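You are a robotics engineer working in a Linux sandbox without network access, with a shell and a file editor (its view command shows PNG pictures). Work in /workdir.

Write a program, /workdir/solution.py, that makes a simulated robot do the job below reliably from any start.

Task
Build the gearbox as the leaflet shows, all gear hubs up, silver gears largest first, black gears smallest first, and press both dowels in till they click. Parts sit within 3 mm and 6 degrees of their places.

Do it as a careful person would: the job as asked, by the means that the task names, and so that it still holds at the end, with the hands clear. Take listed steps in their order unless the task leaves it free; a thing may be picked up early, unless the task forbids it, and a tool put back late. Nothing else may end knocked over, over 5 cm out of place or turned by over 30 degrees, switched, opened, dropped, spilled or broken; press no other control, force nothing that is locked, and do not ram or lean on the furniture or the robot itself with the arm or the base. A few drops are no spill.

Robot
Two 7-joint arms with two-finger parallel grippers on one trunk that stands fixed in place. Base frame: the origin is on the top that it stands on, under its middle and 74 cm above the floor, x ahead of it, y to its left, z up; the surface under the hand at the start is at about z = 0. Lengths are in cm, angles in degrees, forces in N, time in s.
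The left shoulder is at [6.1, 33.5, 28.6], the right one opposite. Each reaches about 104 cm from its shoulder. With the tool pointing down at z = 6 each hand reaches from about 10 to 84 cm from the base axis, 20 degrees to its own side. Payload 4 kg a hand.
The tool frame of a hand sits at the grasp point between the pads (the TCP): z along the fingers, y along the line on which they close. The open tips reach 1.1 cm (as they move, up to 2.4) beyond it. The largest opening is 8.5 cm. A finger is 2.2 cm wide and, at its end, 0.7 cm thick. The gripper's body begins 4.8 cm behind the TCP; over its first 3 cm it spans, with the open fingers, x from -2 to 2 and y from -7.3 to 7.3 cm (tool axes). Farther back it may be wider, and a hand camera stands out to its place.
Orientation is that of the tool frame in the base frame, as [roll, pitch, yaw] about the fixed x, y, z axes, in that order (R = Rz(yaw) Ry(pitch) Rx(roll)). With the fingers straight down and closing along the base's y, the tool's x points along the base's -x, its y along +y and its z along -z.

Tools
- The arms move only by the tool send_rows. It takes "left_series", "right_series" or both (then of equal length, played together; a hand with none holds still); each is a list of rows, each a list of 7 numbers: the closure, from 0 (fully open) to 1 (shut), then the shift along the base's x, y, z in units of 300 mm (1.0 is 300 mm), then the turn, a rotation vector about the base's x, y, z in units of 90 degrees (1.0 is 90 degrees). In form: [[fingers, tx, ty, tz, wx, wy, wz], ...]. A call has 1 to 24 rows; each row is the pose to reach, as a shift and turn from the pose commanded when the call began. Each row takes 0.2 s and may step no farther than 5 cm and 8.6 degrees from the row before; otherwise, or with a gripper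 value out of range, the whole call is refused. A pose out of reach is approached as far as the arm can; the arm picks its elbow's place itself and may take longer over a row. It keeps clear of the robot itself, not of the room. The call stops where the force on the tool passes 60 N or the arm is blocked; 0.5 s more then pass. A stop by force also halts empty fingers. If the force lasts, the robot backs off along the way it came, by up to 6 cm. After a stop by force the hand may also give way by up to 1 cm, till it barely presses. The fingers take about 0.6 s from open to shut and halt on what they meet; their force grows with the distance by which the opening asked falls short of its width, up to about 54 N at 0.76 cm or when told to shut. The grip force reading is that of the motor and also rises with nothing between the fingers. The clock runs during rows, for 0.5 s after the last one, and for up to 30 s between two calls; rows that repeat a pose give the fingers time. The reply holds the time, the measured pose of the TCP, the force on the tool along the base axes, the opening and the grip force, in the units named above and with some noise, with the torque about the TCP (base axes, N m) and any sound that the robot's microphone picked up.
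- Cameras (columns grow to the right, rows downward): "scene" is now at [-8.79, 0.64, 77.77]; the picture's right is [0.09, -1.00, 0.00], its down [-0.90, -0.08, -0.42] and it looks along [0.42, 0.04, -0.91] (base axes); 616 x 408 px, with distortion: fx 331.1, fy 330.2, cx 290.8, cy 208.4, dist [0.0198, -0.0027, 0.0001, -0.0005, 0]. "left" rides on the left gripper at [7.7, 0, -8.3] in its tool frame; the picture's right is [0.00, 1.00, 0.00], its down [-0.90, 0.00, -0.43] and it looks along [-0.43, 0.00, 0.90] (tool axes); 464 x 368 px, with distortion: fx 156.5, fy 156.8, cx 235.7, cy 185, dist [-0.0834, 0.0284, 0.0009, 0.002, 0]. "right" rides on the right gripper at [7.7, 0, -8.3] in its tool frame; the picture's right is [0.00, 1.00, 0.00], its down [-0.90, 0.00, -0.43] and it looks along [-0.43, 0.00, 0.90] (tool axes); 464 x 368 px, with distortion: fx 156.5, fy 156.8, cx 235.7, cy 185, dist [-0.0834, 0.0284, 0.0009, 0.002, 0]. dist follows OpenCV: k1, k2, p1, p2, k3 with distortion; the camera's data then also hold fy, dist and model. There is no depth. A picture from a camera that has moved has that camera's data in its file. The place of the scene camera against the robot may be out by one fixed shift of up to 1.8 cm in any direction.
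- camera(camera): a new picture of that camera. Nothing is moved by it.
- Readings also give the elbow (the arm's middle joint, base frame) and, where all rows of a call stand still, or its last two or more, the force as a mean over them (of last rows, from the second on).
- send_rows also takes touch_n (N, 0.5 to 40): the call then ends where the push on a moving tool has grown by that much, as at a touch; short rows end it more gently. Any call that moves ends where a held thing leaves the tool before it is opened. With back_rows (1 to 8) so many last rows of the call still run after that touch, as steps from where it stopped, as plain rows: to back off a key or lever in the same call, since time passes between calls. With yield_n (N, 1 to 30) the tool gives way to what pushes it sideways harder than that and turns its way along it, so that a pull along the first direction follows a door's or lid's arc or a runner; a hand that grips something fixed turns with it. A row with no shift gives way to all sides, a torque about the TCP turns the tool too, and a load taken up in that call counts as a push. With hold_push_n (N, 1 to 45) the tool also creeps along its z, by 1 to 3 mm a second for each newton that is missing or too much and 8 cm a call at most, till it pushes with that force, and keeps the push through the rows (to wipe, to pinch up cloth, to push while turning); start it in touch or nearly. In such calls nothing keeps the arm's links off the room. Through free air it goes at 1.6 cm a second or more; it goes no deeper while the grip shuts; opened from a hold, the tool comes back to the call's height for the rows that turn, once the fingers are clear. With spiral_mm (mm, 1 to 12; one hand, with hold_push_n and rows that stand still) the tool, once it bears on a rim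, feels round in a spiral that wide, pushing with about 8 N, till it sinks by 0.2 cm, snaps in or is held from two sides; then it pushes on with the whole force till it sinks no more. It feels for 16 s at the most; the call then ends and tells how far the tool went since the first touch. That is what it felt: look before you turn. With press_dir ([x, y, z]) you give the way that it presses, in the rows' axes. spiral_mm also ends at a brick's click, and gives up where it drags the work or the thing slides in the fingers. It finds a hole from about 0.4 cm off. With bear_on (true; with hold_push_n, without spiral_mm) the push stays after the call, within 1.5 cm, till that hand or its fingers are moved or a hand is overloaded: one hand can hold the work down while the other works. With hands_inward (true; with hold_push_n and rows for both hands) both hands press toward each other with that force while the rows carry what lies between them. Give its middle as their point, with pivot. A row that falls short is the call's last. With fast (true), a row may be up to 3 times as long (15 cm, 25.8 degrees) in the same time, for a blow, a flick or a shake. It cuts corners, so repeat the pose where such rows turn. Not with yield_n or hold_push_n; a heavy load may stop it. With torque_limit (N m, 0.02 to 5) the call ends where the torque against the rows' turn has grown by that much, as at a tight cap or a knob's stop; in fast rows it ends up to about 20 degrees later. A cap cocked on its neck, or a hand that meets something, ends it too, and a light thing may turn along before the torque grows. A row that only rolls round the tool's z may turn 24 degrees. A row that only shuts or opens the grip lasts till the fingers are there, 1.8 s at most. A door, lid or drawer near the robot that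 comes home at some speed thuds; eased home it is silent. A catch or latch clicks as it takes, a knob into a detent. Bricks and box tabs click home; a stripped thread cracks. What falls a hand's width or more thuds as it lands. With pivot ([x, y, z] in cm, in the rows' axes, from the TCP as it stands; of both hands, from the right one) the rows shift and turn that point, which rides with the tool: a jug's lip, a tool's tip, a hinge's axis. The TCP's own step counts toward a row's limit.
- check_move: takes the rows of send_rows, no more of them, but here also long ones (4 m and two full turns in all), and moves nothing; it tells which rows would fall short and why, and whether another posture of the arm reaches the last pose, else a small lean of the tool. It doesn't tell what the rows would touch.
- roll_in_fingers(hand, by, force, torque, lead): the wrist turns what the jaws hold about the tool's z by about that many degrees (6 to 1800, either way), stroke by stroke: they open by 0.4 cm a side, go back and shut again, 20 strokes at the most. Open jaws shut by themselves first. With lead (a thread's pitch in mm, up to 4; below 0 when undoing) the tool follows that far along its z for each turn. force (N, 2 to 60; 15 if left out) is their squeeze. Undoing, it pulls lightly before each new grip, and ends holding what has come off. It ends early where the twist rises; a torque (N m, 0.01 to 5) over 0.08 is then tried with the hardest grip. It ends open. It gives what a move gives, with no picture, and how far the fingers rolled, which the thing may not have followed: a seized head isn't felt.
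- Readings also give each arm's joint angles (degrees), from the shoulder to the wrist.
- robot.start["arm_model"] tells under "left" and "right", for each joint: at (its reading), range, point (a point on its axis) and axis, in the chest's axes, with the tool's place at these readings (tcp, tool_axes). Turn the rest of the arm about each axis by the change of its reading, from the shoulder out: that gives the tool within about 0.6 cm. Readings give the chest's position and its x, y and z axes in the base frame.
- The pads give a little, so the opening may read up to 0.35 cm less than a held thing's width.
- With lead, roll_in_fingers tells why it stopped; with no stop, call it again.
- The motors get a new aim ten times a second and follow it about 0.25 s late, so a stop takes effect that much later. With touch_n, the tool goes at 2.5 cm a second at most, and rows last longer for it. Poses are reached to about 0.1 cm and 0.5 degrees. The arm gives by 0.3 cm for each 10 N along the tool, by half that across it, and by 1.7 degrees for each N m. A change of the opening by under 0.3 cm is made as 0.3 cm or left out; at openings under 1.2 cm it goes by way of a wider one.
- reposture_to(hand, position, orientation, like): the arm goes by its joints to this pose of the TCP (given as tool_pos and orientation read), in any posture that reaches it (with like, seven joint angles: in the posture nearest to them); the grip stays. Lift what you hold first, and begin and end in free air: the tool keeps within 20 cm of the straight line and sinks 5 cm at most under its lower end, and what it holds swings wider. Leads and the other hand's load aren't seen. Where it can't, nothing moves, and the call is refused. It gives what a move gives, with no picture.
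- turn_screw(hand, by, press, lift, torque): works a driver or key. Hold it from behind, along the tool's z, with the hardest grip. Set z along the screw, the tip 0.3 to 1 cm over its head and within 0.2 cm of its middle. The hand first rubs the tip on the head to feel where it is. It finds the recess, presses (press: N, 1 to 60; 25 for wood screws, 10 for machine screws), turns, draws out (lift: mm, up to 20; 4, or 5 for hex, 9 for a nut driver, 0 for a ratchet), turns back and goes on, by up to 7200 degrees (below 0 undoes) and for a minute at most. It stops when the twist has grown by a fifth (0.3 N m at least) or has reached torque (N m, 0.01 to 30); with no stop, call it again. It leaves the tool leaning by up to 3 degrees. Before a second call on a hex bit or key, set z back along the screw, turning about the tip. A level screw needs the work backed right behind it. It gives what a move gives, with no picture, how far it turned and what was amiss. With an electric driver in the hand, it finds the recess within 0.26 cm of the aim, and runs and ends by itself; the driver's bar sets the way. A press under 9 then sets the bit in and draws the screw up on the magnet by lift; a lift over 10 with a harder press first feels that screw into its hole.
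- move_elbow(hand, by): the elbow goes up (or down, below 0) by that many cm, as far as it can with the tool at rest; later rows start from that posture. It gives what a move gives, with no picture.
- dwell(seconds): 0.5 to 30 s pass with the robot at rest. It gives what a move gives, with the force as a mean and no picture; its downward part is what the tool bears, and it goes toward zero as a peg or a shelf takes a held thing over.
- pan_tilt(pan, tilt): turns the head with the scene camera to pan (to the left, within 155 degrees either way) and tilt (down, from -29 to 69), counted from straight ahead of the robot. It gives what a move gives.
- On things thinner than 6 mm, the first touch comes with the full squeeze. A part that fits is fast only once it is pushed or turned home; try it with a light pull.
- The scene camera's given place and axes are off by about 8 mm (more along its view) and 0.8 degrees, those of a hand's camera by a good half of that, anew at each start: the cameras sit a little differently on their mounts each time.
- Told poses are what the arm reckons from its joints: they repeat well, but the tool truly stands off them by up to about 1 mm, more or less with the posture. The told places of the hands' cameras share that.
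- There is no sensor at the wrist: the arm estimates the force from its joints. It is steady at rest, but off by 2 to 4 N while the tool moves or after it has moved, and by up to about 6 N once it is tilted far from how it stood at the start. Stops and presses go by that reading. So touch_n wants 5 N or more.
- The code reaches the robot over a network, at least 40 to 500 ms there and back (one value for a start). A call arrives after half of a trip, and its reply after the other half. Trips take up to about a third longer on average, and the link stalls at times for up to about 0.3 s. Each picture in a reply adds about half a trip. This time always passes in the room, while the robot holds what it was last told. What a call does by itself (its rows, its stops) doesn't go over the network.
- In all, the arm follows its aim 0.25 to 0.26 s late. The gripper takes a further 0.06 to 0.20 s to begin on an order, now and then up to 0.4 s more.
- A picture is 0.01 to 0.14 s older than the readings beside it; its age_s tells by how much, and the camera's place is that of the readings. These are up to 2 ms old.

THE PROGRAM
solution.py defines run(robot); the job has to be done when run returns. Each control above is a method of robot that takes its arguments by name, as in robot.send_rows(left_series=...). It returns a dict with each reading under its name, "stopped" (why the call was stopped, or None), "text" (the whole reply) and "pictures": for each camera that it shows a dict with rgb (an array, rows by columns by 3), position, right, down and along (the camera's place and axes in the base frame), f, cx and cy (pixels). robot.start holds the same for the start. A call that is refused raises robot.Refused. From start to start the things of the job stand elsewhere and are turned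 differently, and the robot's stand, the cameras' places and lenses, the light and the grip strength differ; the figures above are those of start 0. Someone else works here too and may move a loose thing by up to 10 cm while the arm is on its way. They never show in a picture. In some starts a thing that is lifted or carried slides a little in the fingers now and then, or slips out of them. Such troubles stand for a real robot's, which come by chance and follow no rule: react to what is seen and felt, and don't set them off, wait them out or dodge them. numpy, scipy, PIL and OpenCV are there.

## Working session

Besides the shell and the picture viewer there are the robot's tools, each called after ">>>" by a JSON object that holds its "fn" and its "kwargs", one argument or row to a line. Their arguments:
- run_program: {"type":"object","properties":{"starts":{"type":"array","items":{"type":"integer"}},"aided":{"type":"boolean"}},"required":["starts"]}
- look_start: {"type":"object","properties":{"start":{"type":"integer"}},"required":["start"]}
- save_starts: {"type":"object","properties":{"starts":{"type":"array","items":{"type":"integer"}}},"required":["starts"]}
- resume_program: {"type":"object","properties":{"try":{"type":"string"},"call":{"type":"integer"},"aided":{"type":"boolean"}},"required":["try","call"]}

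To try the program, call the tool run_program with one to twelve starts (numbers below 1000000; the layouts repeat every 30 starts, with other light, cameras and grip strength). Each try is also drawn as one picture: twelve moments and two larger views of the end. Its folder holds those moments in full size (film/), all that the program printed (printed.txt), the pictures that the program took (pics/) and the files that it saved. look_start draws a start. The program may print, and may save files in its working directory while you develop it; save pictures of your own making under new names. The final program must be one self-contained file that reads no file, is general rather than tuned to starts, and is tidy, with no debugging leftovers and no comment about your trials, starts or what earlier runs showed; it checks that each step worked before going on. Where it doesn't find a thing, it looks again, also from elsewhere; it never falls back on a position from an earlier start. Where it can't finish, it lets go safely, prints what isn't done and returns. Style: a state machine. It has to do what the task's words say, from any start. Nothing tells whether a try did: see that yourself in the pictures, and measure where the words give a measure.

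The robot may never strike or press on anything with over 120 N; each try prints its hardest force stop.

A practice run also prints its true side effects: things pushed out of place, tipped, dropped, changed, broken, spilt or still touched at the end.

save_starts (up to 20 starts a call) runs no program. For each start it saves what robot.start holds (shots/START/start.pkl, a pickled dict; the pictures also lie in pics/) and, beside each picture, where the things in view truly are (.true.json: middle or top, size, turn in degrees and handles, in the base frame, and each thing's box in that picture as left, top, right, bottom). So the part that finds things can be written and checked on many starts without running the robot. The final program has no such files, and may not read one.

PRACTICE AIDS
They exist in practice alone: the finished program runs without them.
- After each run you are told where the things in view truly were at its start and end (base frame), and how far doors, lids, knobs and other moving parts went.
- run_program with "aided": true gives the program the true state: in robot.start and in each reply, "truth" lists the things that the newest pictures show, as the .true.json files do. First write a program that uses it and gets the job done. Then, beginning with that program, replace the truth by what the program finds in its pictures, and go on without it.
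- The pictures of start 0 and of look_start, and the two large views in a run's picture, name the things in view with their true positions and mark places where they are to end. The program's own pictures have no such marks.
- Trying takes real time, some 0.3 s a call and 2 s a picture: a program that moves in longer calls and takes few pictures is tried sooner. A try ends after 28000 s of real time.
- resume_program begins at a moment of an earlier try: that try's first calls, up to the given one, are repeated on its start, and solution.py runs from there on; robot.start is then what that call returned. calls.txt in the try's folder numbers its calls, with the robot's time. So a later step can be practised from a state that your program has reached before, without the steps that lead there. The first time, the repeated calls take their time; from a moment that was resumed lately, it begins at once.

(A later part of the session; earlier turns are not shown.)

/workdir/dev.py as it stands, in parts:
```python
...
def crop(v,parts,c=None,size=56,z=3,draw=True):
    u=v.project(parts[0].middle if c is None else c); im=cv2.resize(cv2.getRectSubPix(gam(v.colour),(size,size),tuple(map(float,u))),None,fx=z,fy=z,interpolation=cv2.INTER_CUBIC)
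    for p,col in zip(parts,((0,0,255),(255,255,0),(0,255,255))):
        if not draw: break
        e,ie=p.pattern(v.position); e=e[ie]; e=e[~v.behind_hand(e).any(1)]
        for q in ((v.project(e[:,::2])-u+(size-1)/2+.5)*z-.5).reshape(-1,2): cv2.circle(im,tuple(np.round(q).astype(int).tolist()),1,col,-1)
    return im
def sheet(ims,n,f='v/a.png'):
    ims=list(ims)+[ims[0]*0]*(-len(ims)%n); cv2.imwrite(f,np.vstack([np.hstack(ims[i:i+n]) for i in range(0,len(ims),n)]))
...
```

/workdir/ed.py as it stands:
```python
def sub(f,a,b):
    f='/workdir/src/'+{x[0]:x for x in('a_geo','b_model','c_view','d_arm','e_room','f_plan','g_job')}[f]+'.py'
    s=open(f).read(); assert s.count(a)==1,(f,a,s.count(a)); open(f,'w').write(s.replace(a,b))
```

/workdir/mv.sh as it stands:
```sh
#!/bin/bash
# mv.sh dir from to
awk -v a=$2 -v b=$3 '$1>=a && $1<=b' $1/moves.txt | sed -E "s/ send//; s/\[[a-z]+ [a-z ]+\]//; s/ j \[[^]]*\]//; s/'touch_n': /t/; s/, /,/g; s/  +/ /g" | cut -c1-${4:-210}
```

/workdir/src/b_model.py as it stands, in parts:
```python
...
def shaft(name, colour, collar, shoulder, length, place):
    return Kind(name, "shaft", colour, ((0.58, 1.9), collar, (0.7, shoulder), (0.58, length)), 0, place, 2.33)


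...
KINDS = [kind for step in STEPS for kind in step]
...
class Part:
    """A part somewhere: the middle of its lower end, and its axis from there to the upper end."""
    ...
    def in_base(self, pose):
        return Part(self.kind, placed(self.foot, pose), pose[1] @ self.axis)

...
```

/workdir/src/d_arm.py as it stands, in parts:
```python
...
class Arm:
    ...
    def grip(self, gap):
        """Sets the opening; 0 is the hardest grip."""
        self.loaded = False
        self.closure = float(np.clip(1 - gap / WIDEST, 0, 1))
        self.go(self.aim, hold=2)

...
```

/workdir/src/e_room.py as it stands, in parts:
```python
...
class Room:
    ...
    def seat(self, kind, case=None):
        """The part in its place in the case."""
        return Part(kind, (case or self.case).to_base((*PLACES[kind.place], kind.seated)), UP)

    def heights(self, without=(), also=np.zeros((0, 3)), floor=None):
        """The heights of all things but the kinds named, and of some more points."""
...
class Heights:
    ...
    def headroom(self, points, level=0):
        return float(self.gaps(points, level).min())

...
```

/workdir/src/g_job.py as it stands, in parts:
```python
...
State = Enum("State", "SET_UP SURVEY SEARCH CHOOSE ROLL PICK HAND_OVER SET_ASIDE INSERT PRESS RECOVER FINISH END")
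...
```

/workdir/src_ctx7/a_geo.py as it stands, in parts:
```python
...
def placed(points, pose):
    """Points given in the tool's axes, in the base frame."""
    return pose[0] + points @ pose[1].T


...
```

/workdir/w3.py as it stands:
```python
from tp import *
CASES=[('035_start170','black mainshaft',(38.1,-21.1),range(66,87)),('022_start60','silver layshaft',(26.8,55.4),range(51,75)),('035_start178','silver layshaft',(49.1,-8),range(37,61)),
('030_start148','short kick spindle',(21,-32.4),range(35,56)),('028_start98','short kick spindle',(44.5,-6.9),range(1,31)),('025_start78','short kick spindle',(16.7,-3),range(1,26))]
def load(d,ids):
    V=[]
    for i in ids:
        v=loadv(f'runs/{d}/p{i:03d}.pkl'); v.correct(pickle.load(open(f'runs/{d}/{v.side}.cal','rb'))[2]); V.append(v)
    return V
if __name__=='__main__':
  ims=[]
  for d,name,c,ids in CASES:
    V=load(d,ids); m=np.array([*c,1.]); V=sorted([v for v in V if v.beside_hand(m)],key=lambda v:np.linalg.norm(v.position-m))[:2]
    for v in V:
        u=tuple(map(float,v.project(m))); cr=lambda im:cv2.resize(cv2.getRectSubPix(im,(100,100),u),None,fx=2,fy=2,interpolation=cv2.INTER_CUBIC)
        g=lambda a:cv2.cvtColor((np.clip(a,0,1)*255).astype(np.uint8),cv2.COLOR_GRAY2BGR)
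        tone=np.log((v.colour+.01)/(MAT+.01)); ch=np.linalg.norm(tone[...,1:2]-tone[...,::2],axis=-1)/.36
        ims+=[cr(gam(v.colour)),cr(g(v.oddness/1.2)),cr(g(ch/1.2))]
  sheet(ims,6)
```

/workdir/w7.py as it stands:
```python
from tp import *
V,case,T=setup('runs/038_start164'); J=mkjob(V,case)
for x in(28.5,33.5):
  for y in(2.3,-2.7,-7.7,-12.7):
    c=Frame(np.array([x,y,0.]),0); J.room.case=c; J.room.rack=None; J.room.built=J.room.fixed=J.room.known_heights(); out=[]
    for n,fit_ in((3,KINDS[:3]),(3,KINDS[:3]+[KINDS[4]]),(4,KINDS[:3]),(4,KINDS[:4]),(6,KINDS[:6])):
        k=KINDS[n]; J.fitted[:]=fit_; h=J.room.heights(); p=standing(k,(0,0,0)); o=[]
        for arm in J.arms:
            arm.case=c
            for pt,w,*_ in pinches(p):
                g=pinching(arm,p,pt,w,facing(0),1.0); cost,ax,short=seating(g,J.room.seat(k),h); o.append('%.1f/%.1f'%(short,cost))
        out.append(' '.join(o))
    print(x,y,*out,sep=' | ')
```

```bash
cd /workdir; cat > e7.py <<'E'
from ed import sub
sub('f','''    """The best way to bring the held part to its seat: the cost, the hand's axes, and how far short it has to stop."""
    best, most = (math.inf, None, 0), {"gear": 2.0, "ring": 1.5, "bearing": 0.6}.get(seat.kind.form, 0.2)
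    if grip.endwise or abs(grip.lean) > 45:
        return best
''','''    """The best way to bring the held part to its seat: the cost, the hand's axes, and how far short it has to stop.

    Stopping short costs dearly, since a gear that falls the rest of the way may jump off its shaft.
    """
    best, most = (math.inf, None, 0), {"gear": 2.0, "ring": 1.5, "bearing": 0.6}.get(seat.kind.form, 0.2)
    if grip.endwise or abs(grip.lean) > 45:
        return best
    points = grip.hand
    off_axis = np.linalg.norm(np.cross(points - grip.held.foot, grip.held.axis), axis=1)
    points = points[(off_axis < 1) | (off_axis > seat.kind.radius * (not seat.kind.is_rod))]
''')
sub('f','''            hand = placed(grip.hand, pose)
            short = max(0.0, 0.01 - heights.headroom(hand))
            cost = effort + 0.5 * short +''','''            hand = placed(points, pose)
            short = max(0.0, 0.01 - heights.headroom(hand))
            cost = effort + 11 * short ** 2 +''')
sub('g','''        options = [(25.0 + 0.1 * max(abs(grip.resting_lean) - 40, 0), State.SET_ASIDE)]''','''        options = [(25 + 3 * self.tries[grip.held.kind] + 0.1 * max(abs(grip.resting_lean) - 40, 0), State.SET_ASIDE)]''')
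E
python e7.py; python w7.py; for r in 170 192; do n=$(grep -E "insert \[(short kick|silver lay)" runs/039_start$r/moves.txt | grep -E "$([ $r = 170 ] && echo short || echo silver)" | head -1 | cut -d' ' -f1); ./mv.sh runs/039_start$r $((n-8)) $((n+22)) 170; echo; done
```

```text
28.5 | 2.3 | 0.5/6.4 0.0/0.9 0.5/6.5 0.0/0.9 | 1.0/13.0 0.0/1.9 1.0/13.1 0.0/2.0 | 1.5/27.1 0.1/2.9 1.5/26.8 0.1/2.6 | 1.5/27.1 0.1/2.9 1.5/26.8 0.1/2.6 | 0.9/12.9 0.0/1.6 0.9/13.0 0.0/1.6
28.5 | -2.7 | 0.5/6.4 0.0/0.8 0.5/6.5 0.0/0.9 | 1.0/13.0 0.0/1.9 1.0/13.2 0.0/2.0 | 1.5/27.1 0.1/2.8 1.5/26.9 0.1/2.6 | 1.5/27.1 0.1/2.8 1.5/26.9 0.1/2.7 | 0.9/13.0 0.0/1.6 0.9/12.9 0.0/1.6
28.5 | -7.7 | 0.5/6.4 0.0/0.8 0.5/7.2 0.0/1.2 | 1.0/13.0 0.0/1.9 1.0/13.8 0.0/2.2 | 1.5/27.0 0.1/2.8 1.5/27.0 0.1/2.7 | 1.5/27.0 0.1/2.8 1.5/27.0 0.1/2.7 | 0.9/12.8 0.0/1.5 0.9/13.0 0.0/1.6
28.5 | -12.7 | 0.5/6.4 0.0/0.9 0.5/8.3 0.0/2.2 | 1.0/13.1 0.0/2.0 1.0/14.9 0.0/3.3 | 1.5/27.1 0.1/2.8 1.5/27.6 0.1/2.8 | 1.5/27.1 0.1/2.8 1.5/27.6 0.1/2.8 | 0.9/13.0 0.0/1.6 0.9/12.9 0.0/1.6
33.5 | 2.3 | 0.5/6.4 0.0/0.8 0.5/6.4 0.0/0.8 | 1.0/13.0 0.0/1.9 1.0/13.1 0.0/1.9 | 1.5/27.1 0.1/2.8 1.5/26.8 0.1/2.6 | 1.5/27.1 0.1/2.8 1.5/26.8 0.1/2.6 | 0.9/12.8 0.0/1.6 0.9/12.9 0.0/1.5
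33.5 | -2.7 | 0.5/6.4 0.0/0.8 0.5/6.5 0.0/0.9 | 1.0/13.0 0.0/1.9 1.0/13.1 0.0/2.0 | 1.5/27.0 0.1/2.8 1.5/26.9 0.1/2.6 | 1.5/27.0 0.1/2.8 1.5/26.9 0.1/2.6 | 0.9/13.0 0.0/1.6 0.9/12.8 0.0/1.5
33.5 | -7.7 | 0.5/6.4 0.0/0.8 0.5/6.6 0.0/0.9 | 1.0/13.0 0.0/1.9 1.0/13.2 0.0/2.0 | 1.5/27.0 0.1/2.8 1.5/26.9 0.1/2.7 | 1.5/27.0 0.1/2.8 1.5/26.9 0.1/2.7 | 0.9/12.7 0.0/1.5 0.9/13.0 0.0/1.6
33.5 | -12.7 | 0.5/6.4 0.0/0.8 0.5/7.0 0.0/1.1 | 1.0/13.0 0.0/1.9 1.0/13.6 0.0/2.2 | 1.5/27.0 0.1/2.8 1.5/27.0 0.1/2.7 | 1.5/27.0 0.1/2.8 1.5/27.0 0.1/2.7 | 0.9/12.9 0.0/1.5 0.9/12.9 0.0/1.6
139 301.3 pick.travel r [21.88,-7.17,11.52] [180,0,-45] F [-1.6,-0.5,-0.8] gap 2.6 
140 PIC 53 pick
140 NOTE confirm short kick spindle [21.88 -7.14 3.75] -> (array([0. ,0.02,0. ]),array([0.,0.,1.]))
141 302.8 pick r [21.9,-7.14,11.04] [180,0,-45] F [0.1,0.0,0.2] gap 2.6 
142 304.9 pick r {t8} [21.85,-7.12,8.36] [180,0,-45] F [-0.1,-0.7,0.9] gap 2.6 
143 307.0 pick.take_hold r [21.85,-7.11,8.37] [180,0,-45] F [0.0,-0.6,1.1] gap 1.21 
144 310.1 insert.travel r [21.99,-7.27,15.0] [180,0,-30] F [1.6,-1.1,-1.1] gap 1.21 foot 6.63 
145 PIC 54 insert.has_slid
146 313.2 insert.travel r [31.84,-7.25,13.99] [180,0,-30] F [-0.5,-0.4,-2.1] gap 1.21 foot 5.62 
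147 315.3 insert r {t8} [31.87,-7.19,11.56] [180,0,-30] F [0.1,-0.9,-0.1] gap 1.21 foot 3.19 ['stopped in row 1 (right hand)']
148 316.7 insert r {t22} [31.84,-7.14,11.52] [180,0,-30] F [0.2,-1.3,1.8] gap 1.21 foot 3.15 ['stopped in row 2 (right hand)']
149 317.8 insert r [31.85,-7.17,14.03] [180,0,-30] F [0.7,-2.2,-0.7] gap 1.21 foot 5.66 
150 322.0 set_aside.travel r [17.96,6.04,10.38] [180,0,0] F [0.2,-1.6,-0.2] gap 1.21 foot 2.01 
151 323.6 set_aside r {t8} [17.97,5.97,9.21] [180,0,0] F [-1.5,-1.1,-1.0] gap 1.21 foot 0.84 ['stopped in row 1 (right hand)']
152 PIC 55 set_aside
153 327.4 insert.travel r [21.59,-6.97,15.83] [180,-4,-30] F [0.3,-2.6,-3.3] gap 1.21 foot 6.64 
154 PIC 56 insert.has_slid
155 330.6 insert.travel r [31.5,-7.0,14.8] [180,-4,-30] F [-0.5,-0.3,-2.3] gap 1.21 foot 5.61 
156 333.0 insert r {t8} [31.58,-6.98,11.49] [180,-4,-30] F [-0.3,-1.7,0.7] gap 1.21 foot 2.30 ['stopped in row 2 (right hand)']
157 334.5 insert r [31.58,-6.98,11.49] [180,-4,-30] F [-0.4,-1.3,0.0] gap 2.57 
158 335.8 insert r [31.57,-6.99,16.46] [180,-4,-30] F [1.1,-0.2,-1.2] gap 2.57 
159 337.5 pick r [31.57,-7.0,16.42] [180,-4,-30] F [1.1,-0.2,-1.1] gap 2.57 
160 341.2 pick.travel r [45.0,-28.67,15.3] [180,0,0] F [1.3,0.5,-0.3] gap 2.57 
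161 PIC 57 pick
161 NOTE confirm silver layshaft [ 44.93 -28.66 5.95] -> (array([-0.02, 0. , 0. ]),array([0.,0.,1.]))
162 342.7 pick r [44.93,-28.68,14.76] [180,0,0] F [0.3,-1.3,-0.5] gap 2.57 
163 344.9 pick r {t8} [44.94,-28.69,12.07] [180,0,0] F [1.4,0.2,0.5] gap 2.57 
164 346.4 pick.take_hold r [44.95,-28.69,12.09] [-180,0,0] F [1.5,0.3,0.7] gap 1.21 
165 351.5 insert.travel r [22.09,-2.73,18.0] [180,0,0] F [-0.7,2.0,-1.9] gap 1.21 foot 6.63 
166 PIC 58 insert.has_slid
167 354.8 insert.travel r [33.58,-2.73,16.97] [-180,0,0] F [0.6,0.8,-2.6] gap 1.21 foot 5.60 
168 357.2 insert r {t8} [33.59,-2.75,13.69] [180,0,0] F [-0.6,-2.0,-0.5] gap 1.21 foot 2.32 ['stopped in row 2 (right hand)']
169 358.9 insert r [33.59,-2.75,13.69] [-180,0,0] F [-0.4,-1.8,-0.6] gap 2.6 

276 707.7 hand_over.park.travel l [30.03,57.96,32.07] [180,0,36] F [0.0,1.2,0.1] gap 3.55 
277 712.8 set_aside.travel r [46.05,-43.97,13.31] [-178,-1,-14] F [-0.4,-1.4,1.4] gap 1.15 foot 1.95 
278 714.9 set_aside r {t8} [46.01,-43.93,11.54] [-178,-1,-14] F [0.9,-0.5,1.2] gap 1.15 foot 0.18 ['stopped in row 1 (right hand)']
279 PIC 65 set_aside
280 721.2 insert.travel r [39.98,2.34,18.19] [-178,-3,121] F [-0.8,-0.6,0.0] gap 1.15 foot 6.64 
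281 722.6 insert.travel r [39.96,2.32,18.17] [-178,-3,121] F [-1.3,0.1,0.2] gap 1.15 foot 6.62 
282 PIC 66 insert.has_slid
283 726.2 insert.travel r [28.39,2.34,17.1] [-178,-3,121] F [-0.6,-0.3,1.2] gap 1.15 foot 5.55 
284 728.1 insert r {t8} [28.44,2.37,15.72] [-178,-3,121] F [-0.2,-1.6,0.9] gap 1.15 foot 4.17 ['stopped in row 1 (right hand)']
285 735.9 insert r {'hold_push_n': 10,'spiral_mm': 5} [28.65,2.57,14.45] [-178,-3,121] F [0.0,0.7,1.7] gap 1.15 foot 2.90 ['the right tool went since the first touch: [0.
286 737.7 insert r {t22} [28.64,2.56,14.41] [-178,-3,121] F [-0.7,-0.8,0.4] gap 1.15 foot 2.86 ['stopped in row 3 (right hand)']
287 739.0 insert r [28.64,2.54,17.1] [-178,-3,121] F [-0.8,-1.1,-0.3] gap 1.15 foot 5.55 
288 744.9 set_aside.travel r [46.03,-43.9,13.49] [-180,-2,45] F [-1.2,-0.4,1.7] gap 1.15 foot 1.94 
289 747.1 set_aside r {t8} [46.15,-43.89,11.47] [-180,-2,45] F [-0.8,-1.2,1.6] gap 1.15 foot -0.08 ['stopped in row 1 (right hand)']
290 PIC 67 set_aside
291 753.4 insert.travel r [40.03,2.13,18.07] [-180,-6,105] F [-0.2,-0.2,-0.4] gap 1.15 foot 6.60 
292 PIC 68 insert.has_slid
293 757.0 insert.travel r [28.45,2.1,17.0] [180,-6,105] F [-0.5,0.5,2.5] gap 1.15 foot 5.53 
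294 759.7 insert r {t8} [28.5,2.13,13.76] [180,-6,105] F [-0.2,-0.4,1.8] gap 1.15 foot 2.29 ['stopped in row 2 (right hand)']
295 761.5 insert r [28.5,2.13,13.76] [180,-6,105] F [-0.2,-0.2,1.8] gap 3.19 
296 763.1 insert r [28.47,2.09,18.65] [180,-6,105] F [-0.2,0.0,0.6] gap 3.19 
297 765.1 pick r [28.46,2.09,18.61] [180,-6,105] F [-0.2,0.2,0.6] gap 2.59 
298 770.8 pick.travel r [40.06,-16.15,16.66] [-180,0,-15] F [-1.7,0.2,1.4] gap 2.59 
299 PIC 69 pick
299 NOTE confirm black mainshaft [ 40.09 -16.2 6.65] -> (array([-0.09, 0. , 0. ]),array([0.,0.,1.]))
300 772.6 pick r [39.96,-16.15,16.15] [-180,0,-15] F [-0.5,0.6,0.5] gap 2.59 
301 774.9 pick r {t8} [39.99,-16.15,13.47] [-180,0,-15] F [-0.3,0.0,0.5] gap 2.59 
302 776.7 pick.take_hold r [39.99,-16.15,13.48] [-180,0,-15] F [-0.2,0.0,0.5] gap 1.2 
303 781.1 insert.travel r [39.95,6.46,19.43] [-180,0,60] F [0.1,0.7,-1.7] gap 1.2 foot 6.66 
304 PIC 70 insert.has_slid
305 784.8 insert.travel r [28.48,6.5,18.35] [-180,0,60] F [-1.1,-0.1,-0.9] gap 1.2 foot 5.58 
306 787.4 insert r {t8} [28.52,6.45,15.14] [-180,0,60] F [-0.4,0.2,-0.4] gap 1.2 foot 2.37 ['stopped in row 2 (right hand)']
```

```bash
cd /workdir; n=$(grep -E "hand_over" runs/039_start192/moves.txt | head -1 | cut -d' ' -f1); grep -E "NOTE" runs/039_start192/moves.txt | awk -v n=$n '$1<n && $1>n-30' | cut -c1-220; ./mv.sh runs/039_start192 $((n-4)) $((n+14)) 170; ./mv.sh runs/039_start192 $((n+15)) 276 170 | grep -E "t8|take_hold|NOTE"
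```

```text
143 NOTE found 14
152 NOTE verify silver layshaft [39.77  1.61  2.18] [ 0.37  0.93 -0.01] -> (array([39.77,  1.53,  2.23]), array([0.37, 0.93, 0.01])) [ 0.2  -0.33 -0.49 -0.38]
157 NOTE confirm silver layshaft [39.77  1.53  2.23] -> (array([0.14, 0.15, 0.  ]), array([0.37, 0.93, 0.01]))
157 PIC 55 pick
157 NOTE confirm silver layshaft [39.77 1.53 2.23] -> (array([0.14,0.15,0. ]),array([0.37,0.93,0.01]))
158 404.3 pick l [39.79,1.21,6.83] [-180,0,-112] F [-1.5,-0.1,0.1] gap 2.81 
159 406.5 pick l {t8} [39.68,1.19,4.28] [-180,0,-112] F [-0.4,0.3,0.5] gap 2.81 
160 408.4 pick.take_hold l [39.7,1.18,4.31] [-180,0,-112] F [-0.2,0.2,0.5] gap 1.49 
161 411.4 hand_over r [30.0,-57.99,32.02] [-180,0,-35] F [0.0,-0.9,-1.0] gap 3.19 
162 417.2 hand_over.travel l [37.27,10.11,13.62] [-180,34,19] F [0.0,-1.3,-2.9] gap 1.44 foot 9.24 
163 422.7 hand_over.travel l [42.07,10.08,14.48] [-169,90,101] F [1.2,-0.5,-3.4] gap 1.44 foot 9.74 
164 PIC 56 hand_over.has_slid
165 424.5 hand_over.travel r move [29.99,-57.99,32.02] [-180,0,-35] F [0.0,-1.0,-1.2] gap 3.19 ['right hand out of reach,approached as far as the arm can: row 1']
166 430.2 hand_over.travel r [42.46,-20.35,20.34] [180,0,-11] F [-1.2,-1.2,0.4] gap 3.19 
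167 434.3 hand_over.travel r [42.03,8.09,31.13] [-180,0,0] F [0.1,-1.2,-0.6] gap 3.19 
168 435.5 hand_over l [42.03,10.01,14.53] [-169,90,101] F [2.5,0.0,-3.4] gap 1.49 foot 9.79 
169 436.9 hand_over r [42.05,8.05,23.6] [-180,0,0] F [-0.1,-0.5,0.3] gap 3.19 
170 439.0 hand_over r {t8} [42.04,8.28,21.89] [-179,0,0] F [-0.9,0.1,1.0] gap 3.19 ['stopped in row 2 (right hand)']
171 440.7 hand_over r [41.98,8.18,31.04] [-180,0,0] F [-1.1,-0.2,-0.4] gap 3.19 
172 446.6 hand_over.park.travel r [35.56,-41.98,20.26] [-179,0,-24] F [0.3,1.8,0.1] gap 3.19 
173 450.7 hand_over.park.travel r [30.05,-57.87,31.93] [-180,0,-35] F [-1.8,-1.4,-0.6] gap 3.19 
174 456.9 set_aside.travel l [47.79,41.79,12.34] [180,0,20] F [-2.0,-0.4,-1.5] gap 1.49 foot 10.28 
175 459.1 set_aside.travel l [48.55,44.19,4.87] [-180,-1,15] F [-1.5,1.0,-1.6] gap 1.49 foot 2.86 
177 462.8 set_aside l {t8} [48.48,44.11,3.12] [-180,-1,15] F [-1.0,0.8,-0.8] gap 1.49 foot 1.10 ['stopped in row 1 (left hand)']
182 NOTE confirm silver layshaft [48. 43.98 0.88] -> (array([0.22,0.02,0. ]),array([-0.98,-0.21,-0.06]))
184 474.2 pick l {t8} [48.71,44.09,2.71] [-180,0,12] F [0.6,0.3,0.8] gap 2.76 
185 476.0 pick.take_hold l [48.72,44.09,2.73] [-180,0,12] F [0.6,0.3,0.8] gap 1.49 
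196 505.3 hand_over r {t8} [42.0,0.15,21.88] [-180,0,0] F [-1.0,-0.1,1.5] gap 3.19 ['stopped in row 2 (right hand)']
203 527.4 set_aside l {t8} [48.63,44.12,3.12] [-180,3,16] F [-0.5,-0.8,-1.0] gap 1.49 foot 1.37 ['stopped in row 1 (left hand)']
208 NOTE confirm silver layshaft [48.03 43.95 0.88] -> (array([0.15,0.05,0. ]),array([-0.97,-0.25,-0.06]))
210 539.1 pick l {t8} [48.66,44.11,2.65] [180,0,14] F [-0.1,0.0,-0.2] gap 2.76 
211 540.9 pick.take_hold l [48.66,44.1,2.67] [180,0,14] F [-0.4,-0.2,-0.3] gap 1.49 
221 566.3 hand_over r {t8} [42.01,-7.83,21.76] [-179,-1,1] F [-0.3,-1.1,0.9] gap 3.19 ['stopped in row 2 (right hand)']
229 589.2 set_aside l {t8} [48.64,44.12,3.72] [180,3,16] F [-0.5,-0.4,-1.5] gap 1.44 foot 2.01 ['stopped in row 1 (left hand)']
234 NOTE confirm silver layshaft [48.06 43.95 0.88] -> (array([0.14,0.04,0. ]),array([-0.96,-0.27,-0.06]))
236 600.5 pick l {t8} [48.71,44.08,2.74] [180,0,16] F [-1.8,1.0,0.6] gap 2.76 
237 602.4 pick.take_hold l [48.72,44.07,2.75] [180,0,16] F [-1.6,0.8,0.6] gap 1.49 
247 630.0 hand_over r {t8} [42.08,16.1,21.89] [-178,-1,1] F [-0.5,0.0,0.1] gap 3.19 ['stopped in row 2 (right hand)']
254 654.3 set_aside l {t8} [48.69,44.11,3.05] [180,2,15] F [0.0,0.0,-0.5] gap 1.49 foot 1.35 ['stopped in row 1 (left hand)']
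259 NOTE confirm silver layshaft [48.11 43.94 0.88] -> (array([0.07,0.16,0. ]),array([-0.97,-0.23,-0.06]))
261 665.6 pick l {t8} [48.68,44.19,2.73] [180,0,14] F [-1.0,0.0,0.8] gap 2.76 
262 667.5 pick.take_hold l [48.68,44.18,2.75] [180,0,14] F [-1.5,-0.1,0.3] gap 1.49 
271 691.6 hand_over r {t8} [27.98,-23.99,21.18] [-178,-1,-29] F [-0.5,-0.4,1.4] gap 3.19 
272 693.5 hand_over.take_hold r [27.96,-24.04,21.18] [-179,-1,-29] F [-0.9,-1.5,2.7] gap 1.2 
```

```bash
cd /workdir; cat > w8.py <<'E'
from w3 import *
import re
d='039_start192'; ims=[]
for l in open(f'runs/{d}/moves.txt'):
    w=l.split()
    if w[1]=='PIC' and len(w)>3 and w[3]=='hand_over.has_slid':
        v=load(d,[int(w[2])])[0]; r=pickle.load(open(v.file,'rb'))['ex']; k=next(k for k in KINDS if (k.name,k.place)==r['kind']); p=Part(k,*r['held'][:2]).in_base(v.pose)
        print(w[2],k.name,p.middle,p.axis,[{a:t[a] for a in('centre','tilt','yaw') if a in t} for t in v.truth if t['name']==k.name])
        if k.form=='shaft': ims.append(crop(v,[p],size=200,z=2))
sheet(ims,3)
E
python w8.py; grep -nE " (436\.9|439\.0) " runs/039_start192/calls.txt
```

```text
56 silver layshaft [42.07  8.05 14.99] [0. 0. 1.] [{'centre': [41.9, 8.1, 14.8], 'tilt': 1, 'yaw': 124.0}]
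58 silver layshaft [41.98 -0.04 15.06] [ 0.01 -0.    1.  ] [{'centre': [41.8, -0.1, 14.9], 'tilt': 0, 'yaw': 116.0}]
60 silver layshaft [41.99 -8.07 14.97] [ 0. -0.  1.] [{'centre': [41.8, -8.0, 14.9], 'tilt': 0, 'yaw': 124.0}]
62 silver layshaft [42.07 15.98 14.98] [ 0.01 -0.01  1.  ] [{'centre': [41.9, 15.9, 14.9], 'tilt': 1, 'yaw': 122.0}]
64 silver layshaft [ 28.   -24.05  15.04] [ 0.   -0.01  1.  ] [{'centre': [27.8, -24.0, 14.9], 'tilt': 1, 'yaw': 95.0}]
227 hollow dowel [ 34.98 -23.96  14.94] [ 0. -0.  1.] [{'centre': [15.1, -28.5, 0.6], 'tilt': 90, 'yaw': 79.0}, {'centre': [34.8, -23.9, 14.8], 'tilt': 1, 'yaw': 51.0}]
170:170 436.9 s send_rows
171:171 439.0 s send_rows
```

View /workdir/v/a.png

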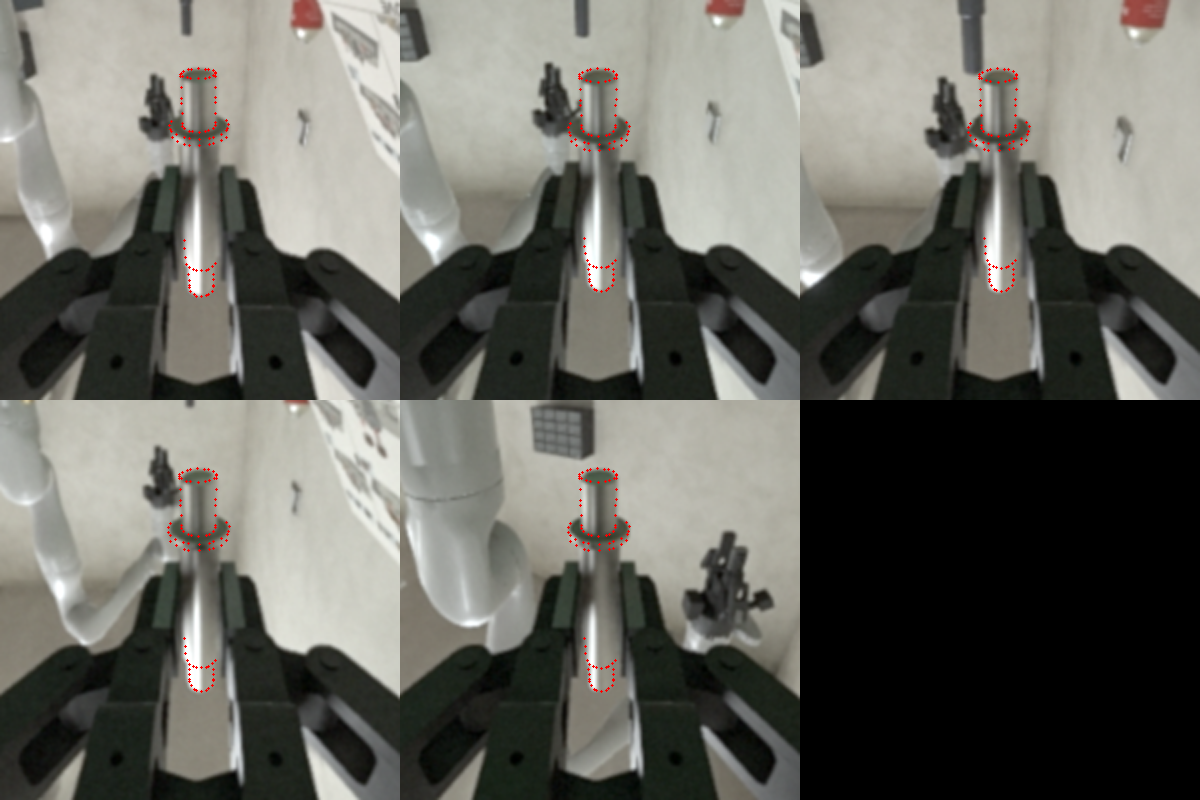

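```bash
cd /workdir && wc -l src/*.py && cat build.sh && ls runs | tail -8
```

```text
  103 src/a_geo.py
  248 src/b_model.py
  235 src/c_view.py
  191 src/d_arm.py
  418 src/e_room.py
  234 src/f_plan.py
  514 src/g_job.py
 1943 total
#!/bin/bash
cd /workdir; cat_src(){ for f in src/[a-g]_*.py; do python - "$f" <<'P'
import sys; print(open(sys.argv[1]).read().rstrip('\n')+'\n\n')
P
done; }
cat_src | python -c "import sys; print(sys.stdin.read().rstrip('\n'))" > solution.py
if [ "$1" != final ]; then cat "$@" rec.py >> solution.py; fi
python -m py_compile solution.py && wc -l solution.py
038_start170
039_start170
039_start187
039_start192
040_start187
041_start187
042_start187
043_start187
```

```bash
cd /workdir && cat src/a_geo.py src/b_model.py
```

```text
"""Builds the gearbox: shafts, gears, ratchet and bearings in the leaflet's order, then the two dowels.

Lengths are in cm, angles in degrees and forces in N; places are in the robot's base frame.
"""
import math
from collections import Counter
from contextlib import suppress
from dataclasses import dataclass, replace
from enum import Enum
from functools import lru_cache

import cv2
import numpy as np
from scipy.optimize import least_squares, linear_sum_assignment
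from scipy.spatial.transform import Rotation

UP = np.array([0.0, 0.0, 1.0])


# ---------------------------------------------------------------- geometry

def rot_z(angle):
    c, s = math.cos(math.radians(angle)), math.sin(math.radians(angle))
    return np.array([[c, -s, 0], [s, c, 0], [0, 0, 1.0]])


def rot_y(angle):
    c, s = math.cos(math.radians(angle)), math.sin(math.radians(angle))
    return np.array([[c, 0, s], [0, 1.0, 0], [-s, 0, c]])


def rot_x(angle):
    c, s = math.cos(math.radians(angle)), math.sin(math.radians(angle))
    return np.array([[1.0, 0, 0], [0, c, -s], [0, s, c]])


def turn(vector):
    return Rotation.from_rotvec(vector, degrees=True).as_matrix()


def wrap(angle):
    return (angle + 180) % 360 - 180


def unit(vector):
    return vector / np.maximum(np.linalg.norm(vector, axis=-1, keepdims=True), 1e-9)


def heading(vector):
    return math.degrees(math.atan2(vector[1], vector[0]))


def at_height(point, z):
    return np.array([point[0], point[1], z], float)


def apart(a, b):
    """Distance between two points as seen from above."""
    return math.hypot(a[0] - b[0], a[1] - b[1])


def facing(yaw, lean=0.0, roll=0.0):
    """Tool axes with the fingers down; a positive lean lowers the camera's side, and a roll raises one finger."""
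    return rot_z(yaw) @ rot_x(roll) @ rot_y(180 - lean)


def raised(pose, by):
    return pose[0] + UP * by, pose[1]


def backed(pose, by):
    """The pose drawn back along its fingers."""
    return pose[0] - pose[1][:, 2] * by, pose[1]


def placed(points, pose):
    """Points given in the tool's axes, in the base frame."""
    return pose[0] + points @ pose[1].T


def circle(radius, z=0.0, count=24):
    a = np.linspace(0, 2 * np.pi, count, endpoint=False)
    return np.stack([radius * np.cos(a), radius * np.sin(a), np.full(count, z)], -1)


def lattice(*axes):
    """All combinations of the values on the axes, one to a row."""
    return np.stack(np.meshgrid(*axes, indexing="ij"), -1).reshape(-1, len(axes)).astype(float)


@dataclass
class Frame:
    """A place on the table and a turn about the vertical."""
    origin: np.ndarray
    yaw: float

    def to_base(self, points):
        return self.origin + np.asarray(points, float) @ rot_z(self.yaw).T

    def to_local(self, points):
        return (np.asarray(points, float) - self.origin) @ rot_z(self.yaw)


# ---------------------------------------------------------------- the gearbox

# The case's frame has its origin under the layshaft's seat and its y toward the crank.
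SEAT_Z, RIM_Z, BOSS_Z, PLATE_Z = 4.2, 5.2, 6.2, 0.85
PLACES = {"kick": (-1.632, -4.46), "lay": (0.0, 0.0), "main": (0.0, 4.2),
          "near boss": (-5.083, 7.943), "far boss": (2.751, -5.288)}
CRANK = (0.402, 12.591)
LUGS = [(-5.931, 0.006), (-2.581, -8.491), (5.956, 1.769), (5.953, 8.123), (3.484, 17.16), (-4.046, 15.849)]
RIM = [(-5.3, 0), (-5.2, -4.5), (-4.7, -6.1), (-3.5, -7.4), (-1.1, -7.95), (0.5, -7.2), (4.7, -2.8), (5.3, -1.3),
       (5.35, 13), (4.9, 14.8), (3.4, 16.6), (0.3, 17.5), (-2.6, 16.4), (-4.1, 14.3), (-4.55, 12.5)]
PLATE = [(-6.95, -10.05), (6.85, -10.05), (6.85, 19.7), (-6.95, 19.7)]
BOLTS = [(x, y) for x in (-5.95, 5.95) for y in (-9.1, 18.8)]
# Round marks on the case: the middle, a radius where it gets darker outward and one where it gets brighter.
MARKS = ([((*PLACES[name], SEAT_Z), 0.877, 1.244) for name in ("kick", "lay", "main")]
         + [((*CRANK, 3.8), 1.64, 2.224)]
         + [((*PLACES[name], BOSS_Z), 1.04, 0.668) for name in ("near boss", "far boss")]
         + [((*lug, RIM_Z), 0.683, 0.301) for lug in LUGS])
RACK_SIZE = (21.0, 5.2, 2.6)


@dataclass(frozen=True)
class Kind:
    """A part as a stack of discs, each a radius and the height of its top, and where it belongs."""
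    name: str
    form: str
    colour: str
    discs: tuple
    bore: float
    place: str
    seated: float

    @property
    def length(self):
        return self.discs[-1][1]

    @property
    def radius(self):
        return max(radius for radius, _ in self.discs)

    @property
    def is_rod(self):
        return self.form in ("shaft", "dowel")

    @property
    def is_even(self):
        """Whether its two ends are alike."""
        return len(self.discs) == 1

    @property
    def lying_slope(self):
        """The rise of its axis when it lies on its side; a shaft rests on its collar and its upper end."""
        radius, top = max(self.discs)
        return math.degrees(math.atan2(self.discs[-1][0] - radius, self.length - top))

    @property
    def entry(self):
        """The height at which its lower end meets what takes it."""
        if self.is_rod:
            return SEAT_Z if self.form == "shaft" else BOSS_Z
        return next(shaft.seated + shaft.length for shaft in STEPS[0] if shaft.place == self.place)

    def radius_at(self, heights):
        radii, tops = zip(*self.discs)
        return np.append(radii, 0)[np.searchsorted(tops, heights)] * (np.asarray(heights) >= 0)


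def shaft(name, colour, collar, shoulder, length, place):
    return Kind(name, "shaft", colour, ((0.58, 1.9), collar, (0.7, shoulder), (0.58, length)), 0, place, 2.33)


def gear(name, colour, diameter, place, seated):
    return Kind(name, "gear", colour, ((diameter / 2, 1.0), (1.125, 1.6)), 0.73, place, seated)


def bearing(place):
    return Kind("sealed bearing", "bearing", "orange", ((1.6, 1.0),), 0.62, place, 10.9)


def dowel(place):
    return Kind("hollow dowel", "dowel", "silver", ((0.6, 2.4),), 0.38, place, 5.2)


# The leaflet's steps 2 to 8; within a step the order is free.
STEPS = [
    [shaft("short kick spindle", "brass", (1.05, 2.15), 5.1, 7.5, "kick"),
     shaft("silver layshaft", "silver", (1.05, 2.15), 8.57, 10.5, "lay"),
     shaft("black mainshaft", "black", (1.3, 3.75), 8.57, 11.9, "main")],
    [gear("kick pinion", "brass", 3.7, "kick", 4.5), gear("largest silver gear", "silver", 5.6, "lay", 4.5)],
    [Kind("kick ratchet", "ring", "black", ((1.4, 1.0),), 0.73, "kick", 6.1),
     gear("small black gear", "black", 3.3, "main", 6.1), gear("large silver gear", "silver", 4.9, "lay", 6.1)],
    [gear("medium black gear", "black", 4.0, "main", 7.7), gear("medium silver gear", "silver", 4.2, "lay", 7.7)],
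    [gear("large black gear", "black", 4.7, "main", 9.3), gear("small silver gear", "silver", 3.5, "lay", 9.3)],
    [bearing("main"), bearing("lay")],
    [dowel("near boss"), dowel("far boss")],
]
KINDS = [kind for step in STEPS for kind in step]


@dataclass(eq=False)
class Part:
    """A part somewhere: the middle of its lower end, and its axis from there to the upper end."""
    kind: Kind
    foot: np.ndarray
    axis: np.ndarray

    def at(self, height):
        return self.foot + self.axis * height

    @property
    def middle(self):
        return self.at(self.kind.length / 2)

    @property
    def is_lying_shaft(self):
        return self.kind.form == "shaft" and bool(abs(self.axis[2]) < 0.7)

    @property
    def is_flat(self):
        """Whether one of its ends rests squarely on the table."""
        return bool(abs(self.axis[2]) > 0.99 and self.middle[2] < self.kind.length / 2 + 0.25)

    def moved(self, shift, rotation=np.eye(3)):
        """The part shifted, and turned about its middle."""
        axis = rotation @ self.axis
        return Part(self.kind, self.middle + shift - axis * self.kind.length / 2, axis)

    def flipped(self):
        return Part(self.kind, self.at(self.kind.length), -self.axis)

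    def in_tool(self, pose):
        return Part(self.kind, (self.foot - pose[0]) @ pose[1], self.axis @ pose[1])

    def in_base(self, pose):
        return Part(self.kind, placed(self.foot, pose), pose[1] @ self.axis)

    def across(self, toward):
        """Two unit vectors square to the axis, the first as near to the given direction as it can be."""
        toward = toward + np.array([1e-4, 2e-4, 0])
        first = unit(toward - self.axis * (toward @ self.axis))
        return first, np.cross(self.axis, first)

    def skin(self, spacing=0.3):
        """Points all over its outside."""
        frame, bottom, points = np.array([*self.across(UP), self.axis]), 0.0, []
        for radius, top in self.kind.discs:
            count = math.ceil(2 * math.pi * radius / spacing)
            points += [circle(radius, z, count) for z in np.linspace(bottom, top, math.ceil((top - bottom) / spacing) + 1)]
            points += [circle(r, z, count) for r in np.arange(0, radius, spacing) for z in (bottom, top)]
            bottom = top
        return self.foot + np.concatenate(points) @ frame

    def hides(self, points, eye):
        """Which points it hides from the eye."""
        depths = np.r_[0.12:1:0.12, 1:self.kind.length + 2 * self.kind.radius:0.25]
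        ray = points[..., None, :] + unit(eye - points)[..., None, :] * depths[:, None] - self.foot
        height = ray @ self.axis
        off = np.linalg.norm(ray - height[..., None] * self.axis, axis=-1)
        return ((off < self.kind.radius_at(height) - 0.03) & (off >= self.kind.bore)).any(-1)

    def pattern(self, eye):
        """How the eye sees it, as short lines of five points each: its edges, and lines across a lying rod's plain back."""
        near, aside = self.across(eye - self.middle)
        kind, edges, plain, bottom = self.kind, [], [], 0.0
        distance, spread = (eye - self.middle) @ near, np.linspace(-0.4, 0.4, 5)

        def on_skin(radius, angle, height):
            angle, height = (np.broadcast_to(value, 5)[:, None] for value in (angle, height))
            return self.foot + radius * (np.cos(angle) * near + np.sin(angle) * aside) + height * self.axis

        def ring(radius, height):
            count = 12 if radius > 1.2 else 8 if radius > 0.65 else 6
            return [on_skin(radius, (k + spread) * 2 * np.pi / count, height) for k in range(count)]

        for radius, top in kind.discs if kind.is_rod else kind.discs[:1]:
            edges += ring(radius, bottom) + ring(radius, top)
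            if distance > 2 * radius and top - bottom > 0.8:
                count, graze = math.ceil((top - bottom) / 1.3), math.acos(radius / distance)
                edges += [on_skin(radius, side * graze, bottom + (k + 0.5 + spread) * (top - bottom) / count)
                          for k in range(count) for side in (-1, 1)]
            if radius < 1 and abs(self.axis[2]) < 0.7 and distance > 0.7 * np.linalg.norm(eye - self.middle):
                plain += [on_skin(radius, math.atan2(aside[2], near[2]) / 2 + spread, height)
                          for height in np.arange(bottom + 0.5, top - 0.45, 0.35)]
            bottom = top
        upper_end = kind.length * ((eye - self.middle) @ self.axis > 0)
        for radius in (kind.bore,) * (kind.bore > 0) + (0.9, 1.3) * (kind.form == "bearing"):
            edges += ring(radius, upper_end)
        lines, is_edge = np.array(edges + plain), np.arange(len(edges + plain)) < len(edges)
        showing = ~self.hides(lines, eye).any(1)
        return lines[showing], is_edge[showing]


def standing(kind, point, up=1):
    """The part on end at a point of whatever bears it."""
    return Part(kind, np.array(point, float) + UP * kind.length * (up < 0), UP * up)


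def lying(kind, middle, direction):
    """The part on its side on the table."""
    radius, top = max(kind.discs)
    axis = (rot_z(direction) @ rot_y(-kind.lying_slope))[:, 0]
    middle = at_height(middle, radius + axis[2] * (kind.length / 2 - top))
    return Part(kind, middle - axis * kind.length / 2, axis)


def at_rest(part):
    """How a part that is let go so comes to lie on the table."""
    if part.kind.is_rod and abs(part.axis[2]) < 0.7:
        return lying(part.kind, part.middle, heading(part.axis))
    return standing(part.kind, at_height(part.middle, 0), np.sign(part.axis[2]))


# ---------------------------------------------------------------- the gripper's shape

WIDEST = 8.53
PALM = 4.8


def tip_reach(gap):
    """How far the fingertips stand beyond the grasp point."""
    return float(np.interp(gap, [0, 1.25, 2.93, 4.24, 5.52, 6.85, WIDEST], [2.45, 2.47, 2.40, 2.26, 2.03, 1.73, 1.12]))


def hand_prisms(gap):
    """Pads, links and palm in the tool's axes: each an anticlockwise outline in y and z, and its half width in x."""
    inner, tip = gap / 2, tip_reach(gap)
    pad = [(inner, tip), (inner, tip - 3.9), (inner + 1.3, tip - 3.9), (inner + 1.3, tip - 0.7), (inner + 0.7, tip)]
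    link = [(inner + 0.1, tip - 3.9), (0.9, -8), (4, -10), (5.8 + gap * 0.18, -7.4), (inner + 2.9, tip - 4.3)]
    palm = [(-2, -PALM), (-4.3, -7), (-4.3, -10), (4.3, -10), (4.3, -7), (2, -PALM)]
    fingers = [(np.array(pad), 1.1), (np.array(link), 1.9)]
    return fingers + [(outline[::-1] * (-1, 1), width) for outline, width in fingers] + [(np.array(palm), 2.0)]


@lru_cache(None)
def hand_points(gap):
    """Points on the outside of the gripper, its camera and the wrist, in the tool's axes."""
    points = []
    for corners, half_width in hand_prisms(gap):
        for a, b in zip(corners, np.roll(corners, -1, 0)):
            line = np.linspace(a, b, math.ceil(np.linalg.norm(b - a) / 0.7), endpoint=False)
            points += [np.c_[np.full(len(line), x), line] for x in np.linspace(-half_width, half_width, 5)]
    points += [circle(3.8, z, 24) for z in np.arange(-10, -20, -1.5)] + [circle(4.7, z, 16) for z in range(-20, -36, -3)]
    points.append(lattice([6.2, 7, 7.9, 8.8, 9.6], [-1.5, -0.75, 0, 0.75, 1.5], [-8.1, -11.5]))
    points.append(lattice([4.2, 5.2], [-0.5, 0.5], [-10.3]))
    points.append(lattice([4, 6, 8.4], np.linspace(-4.6, 4.6, 9), [-13.2, -17.5]))
    points.append(lattice([-5.2], [-2, 0, 2], [-8.5, -12]))
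    return np.concatenate(points)
```

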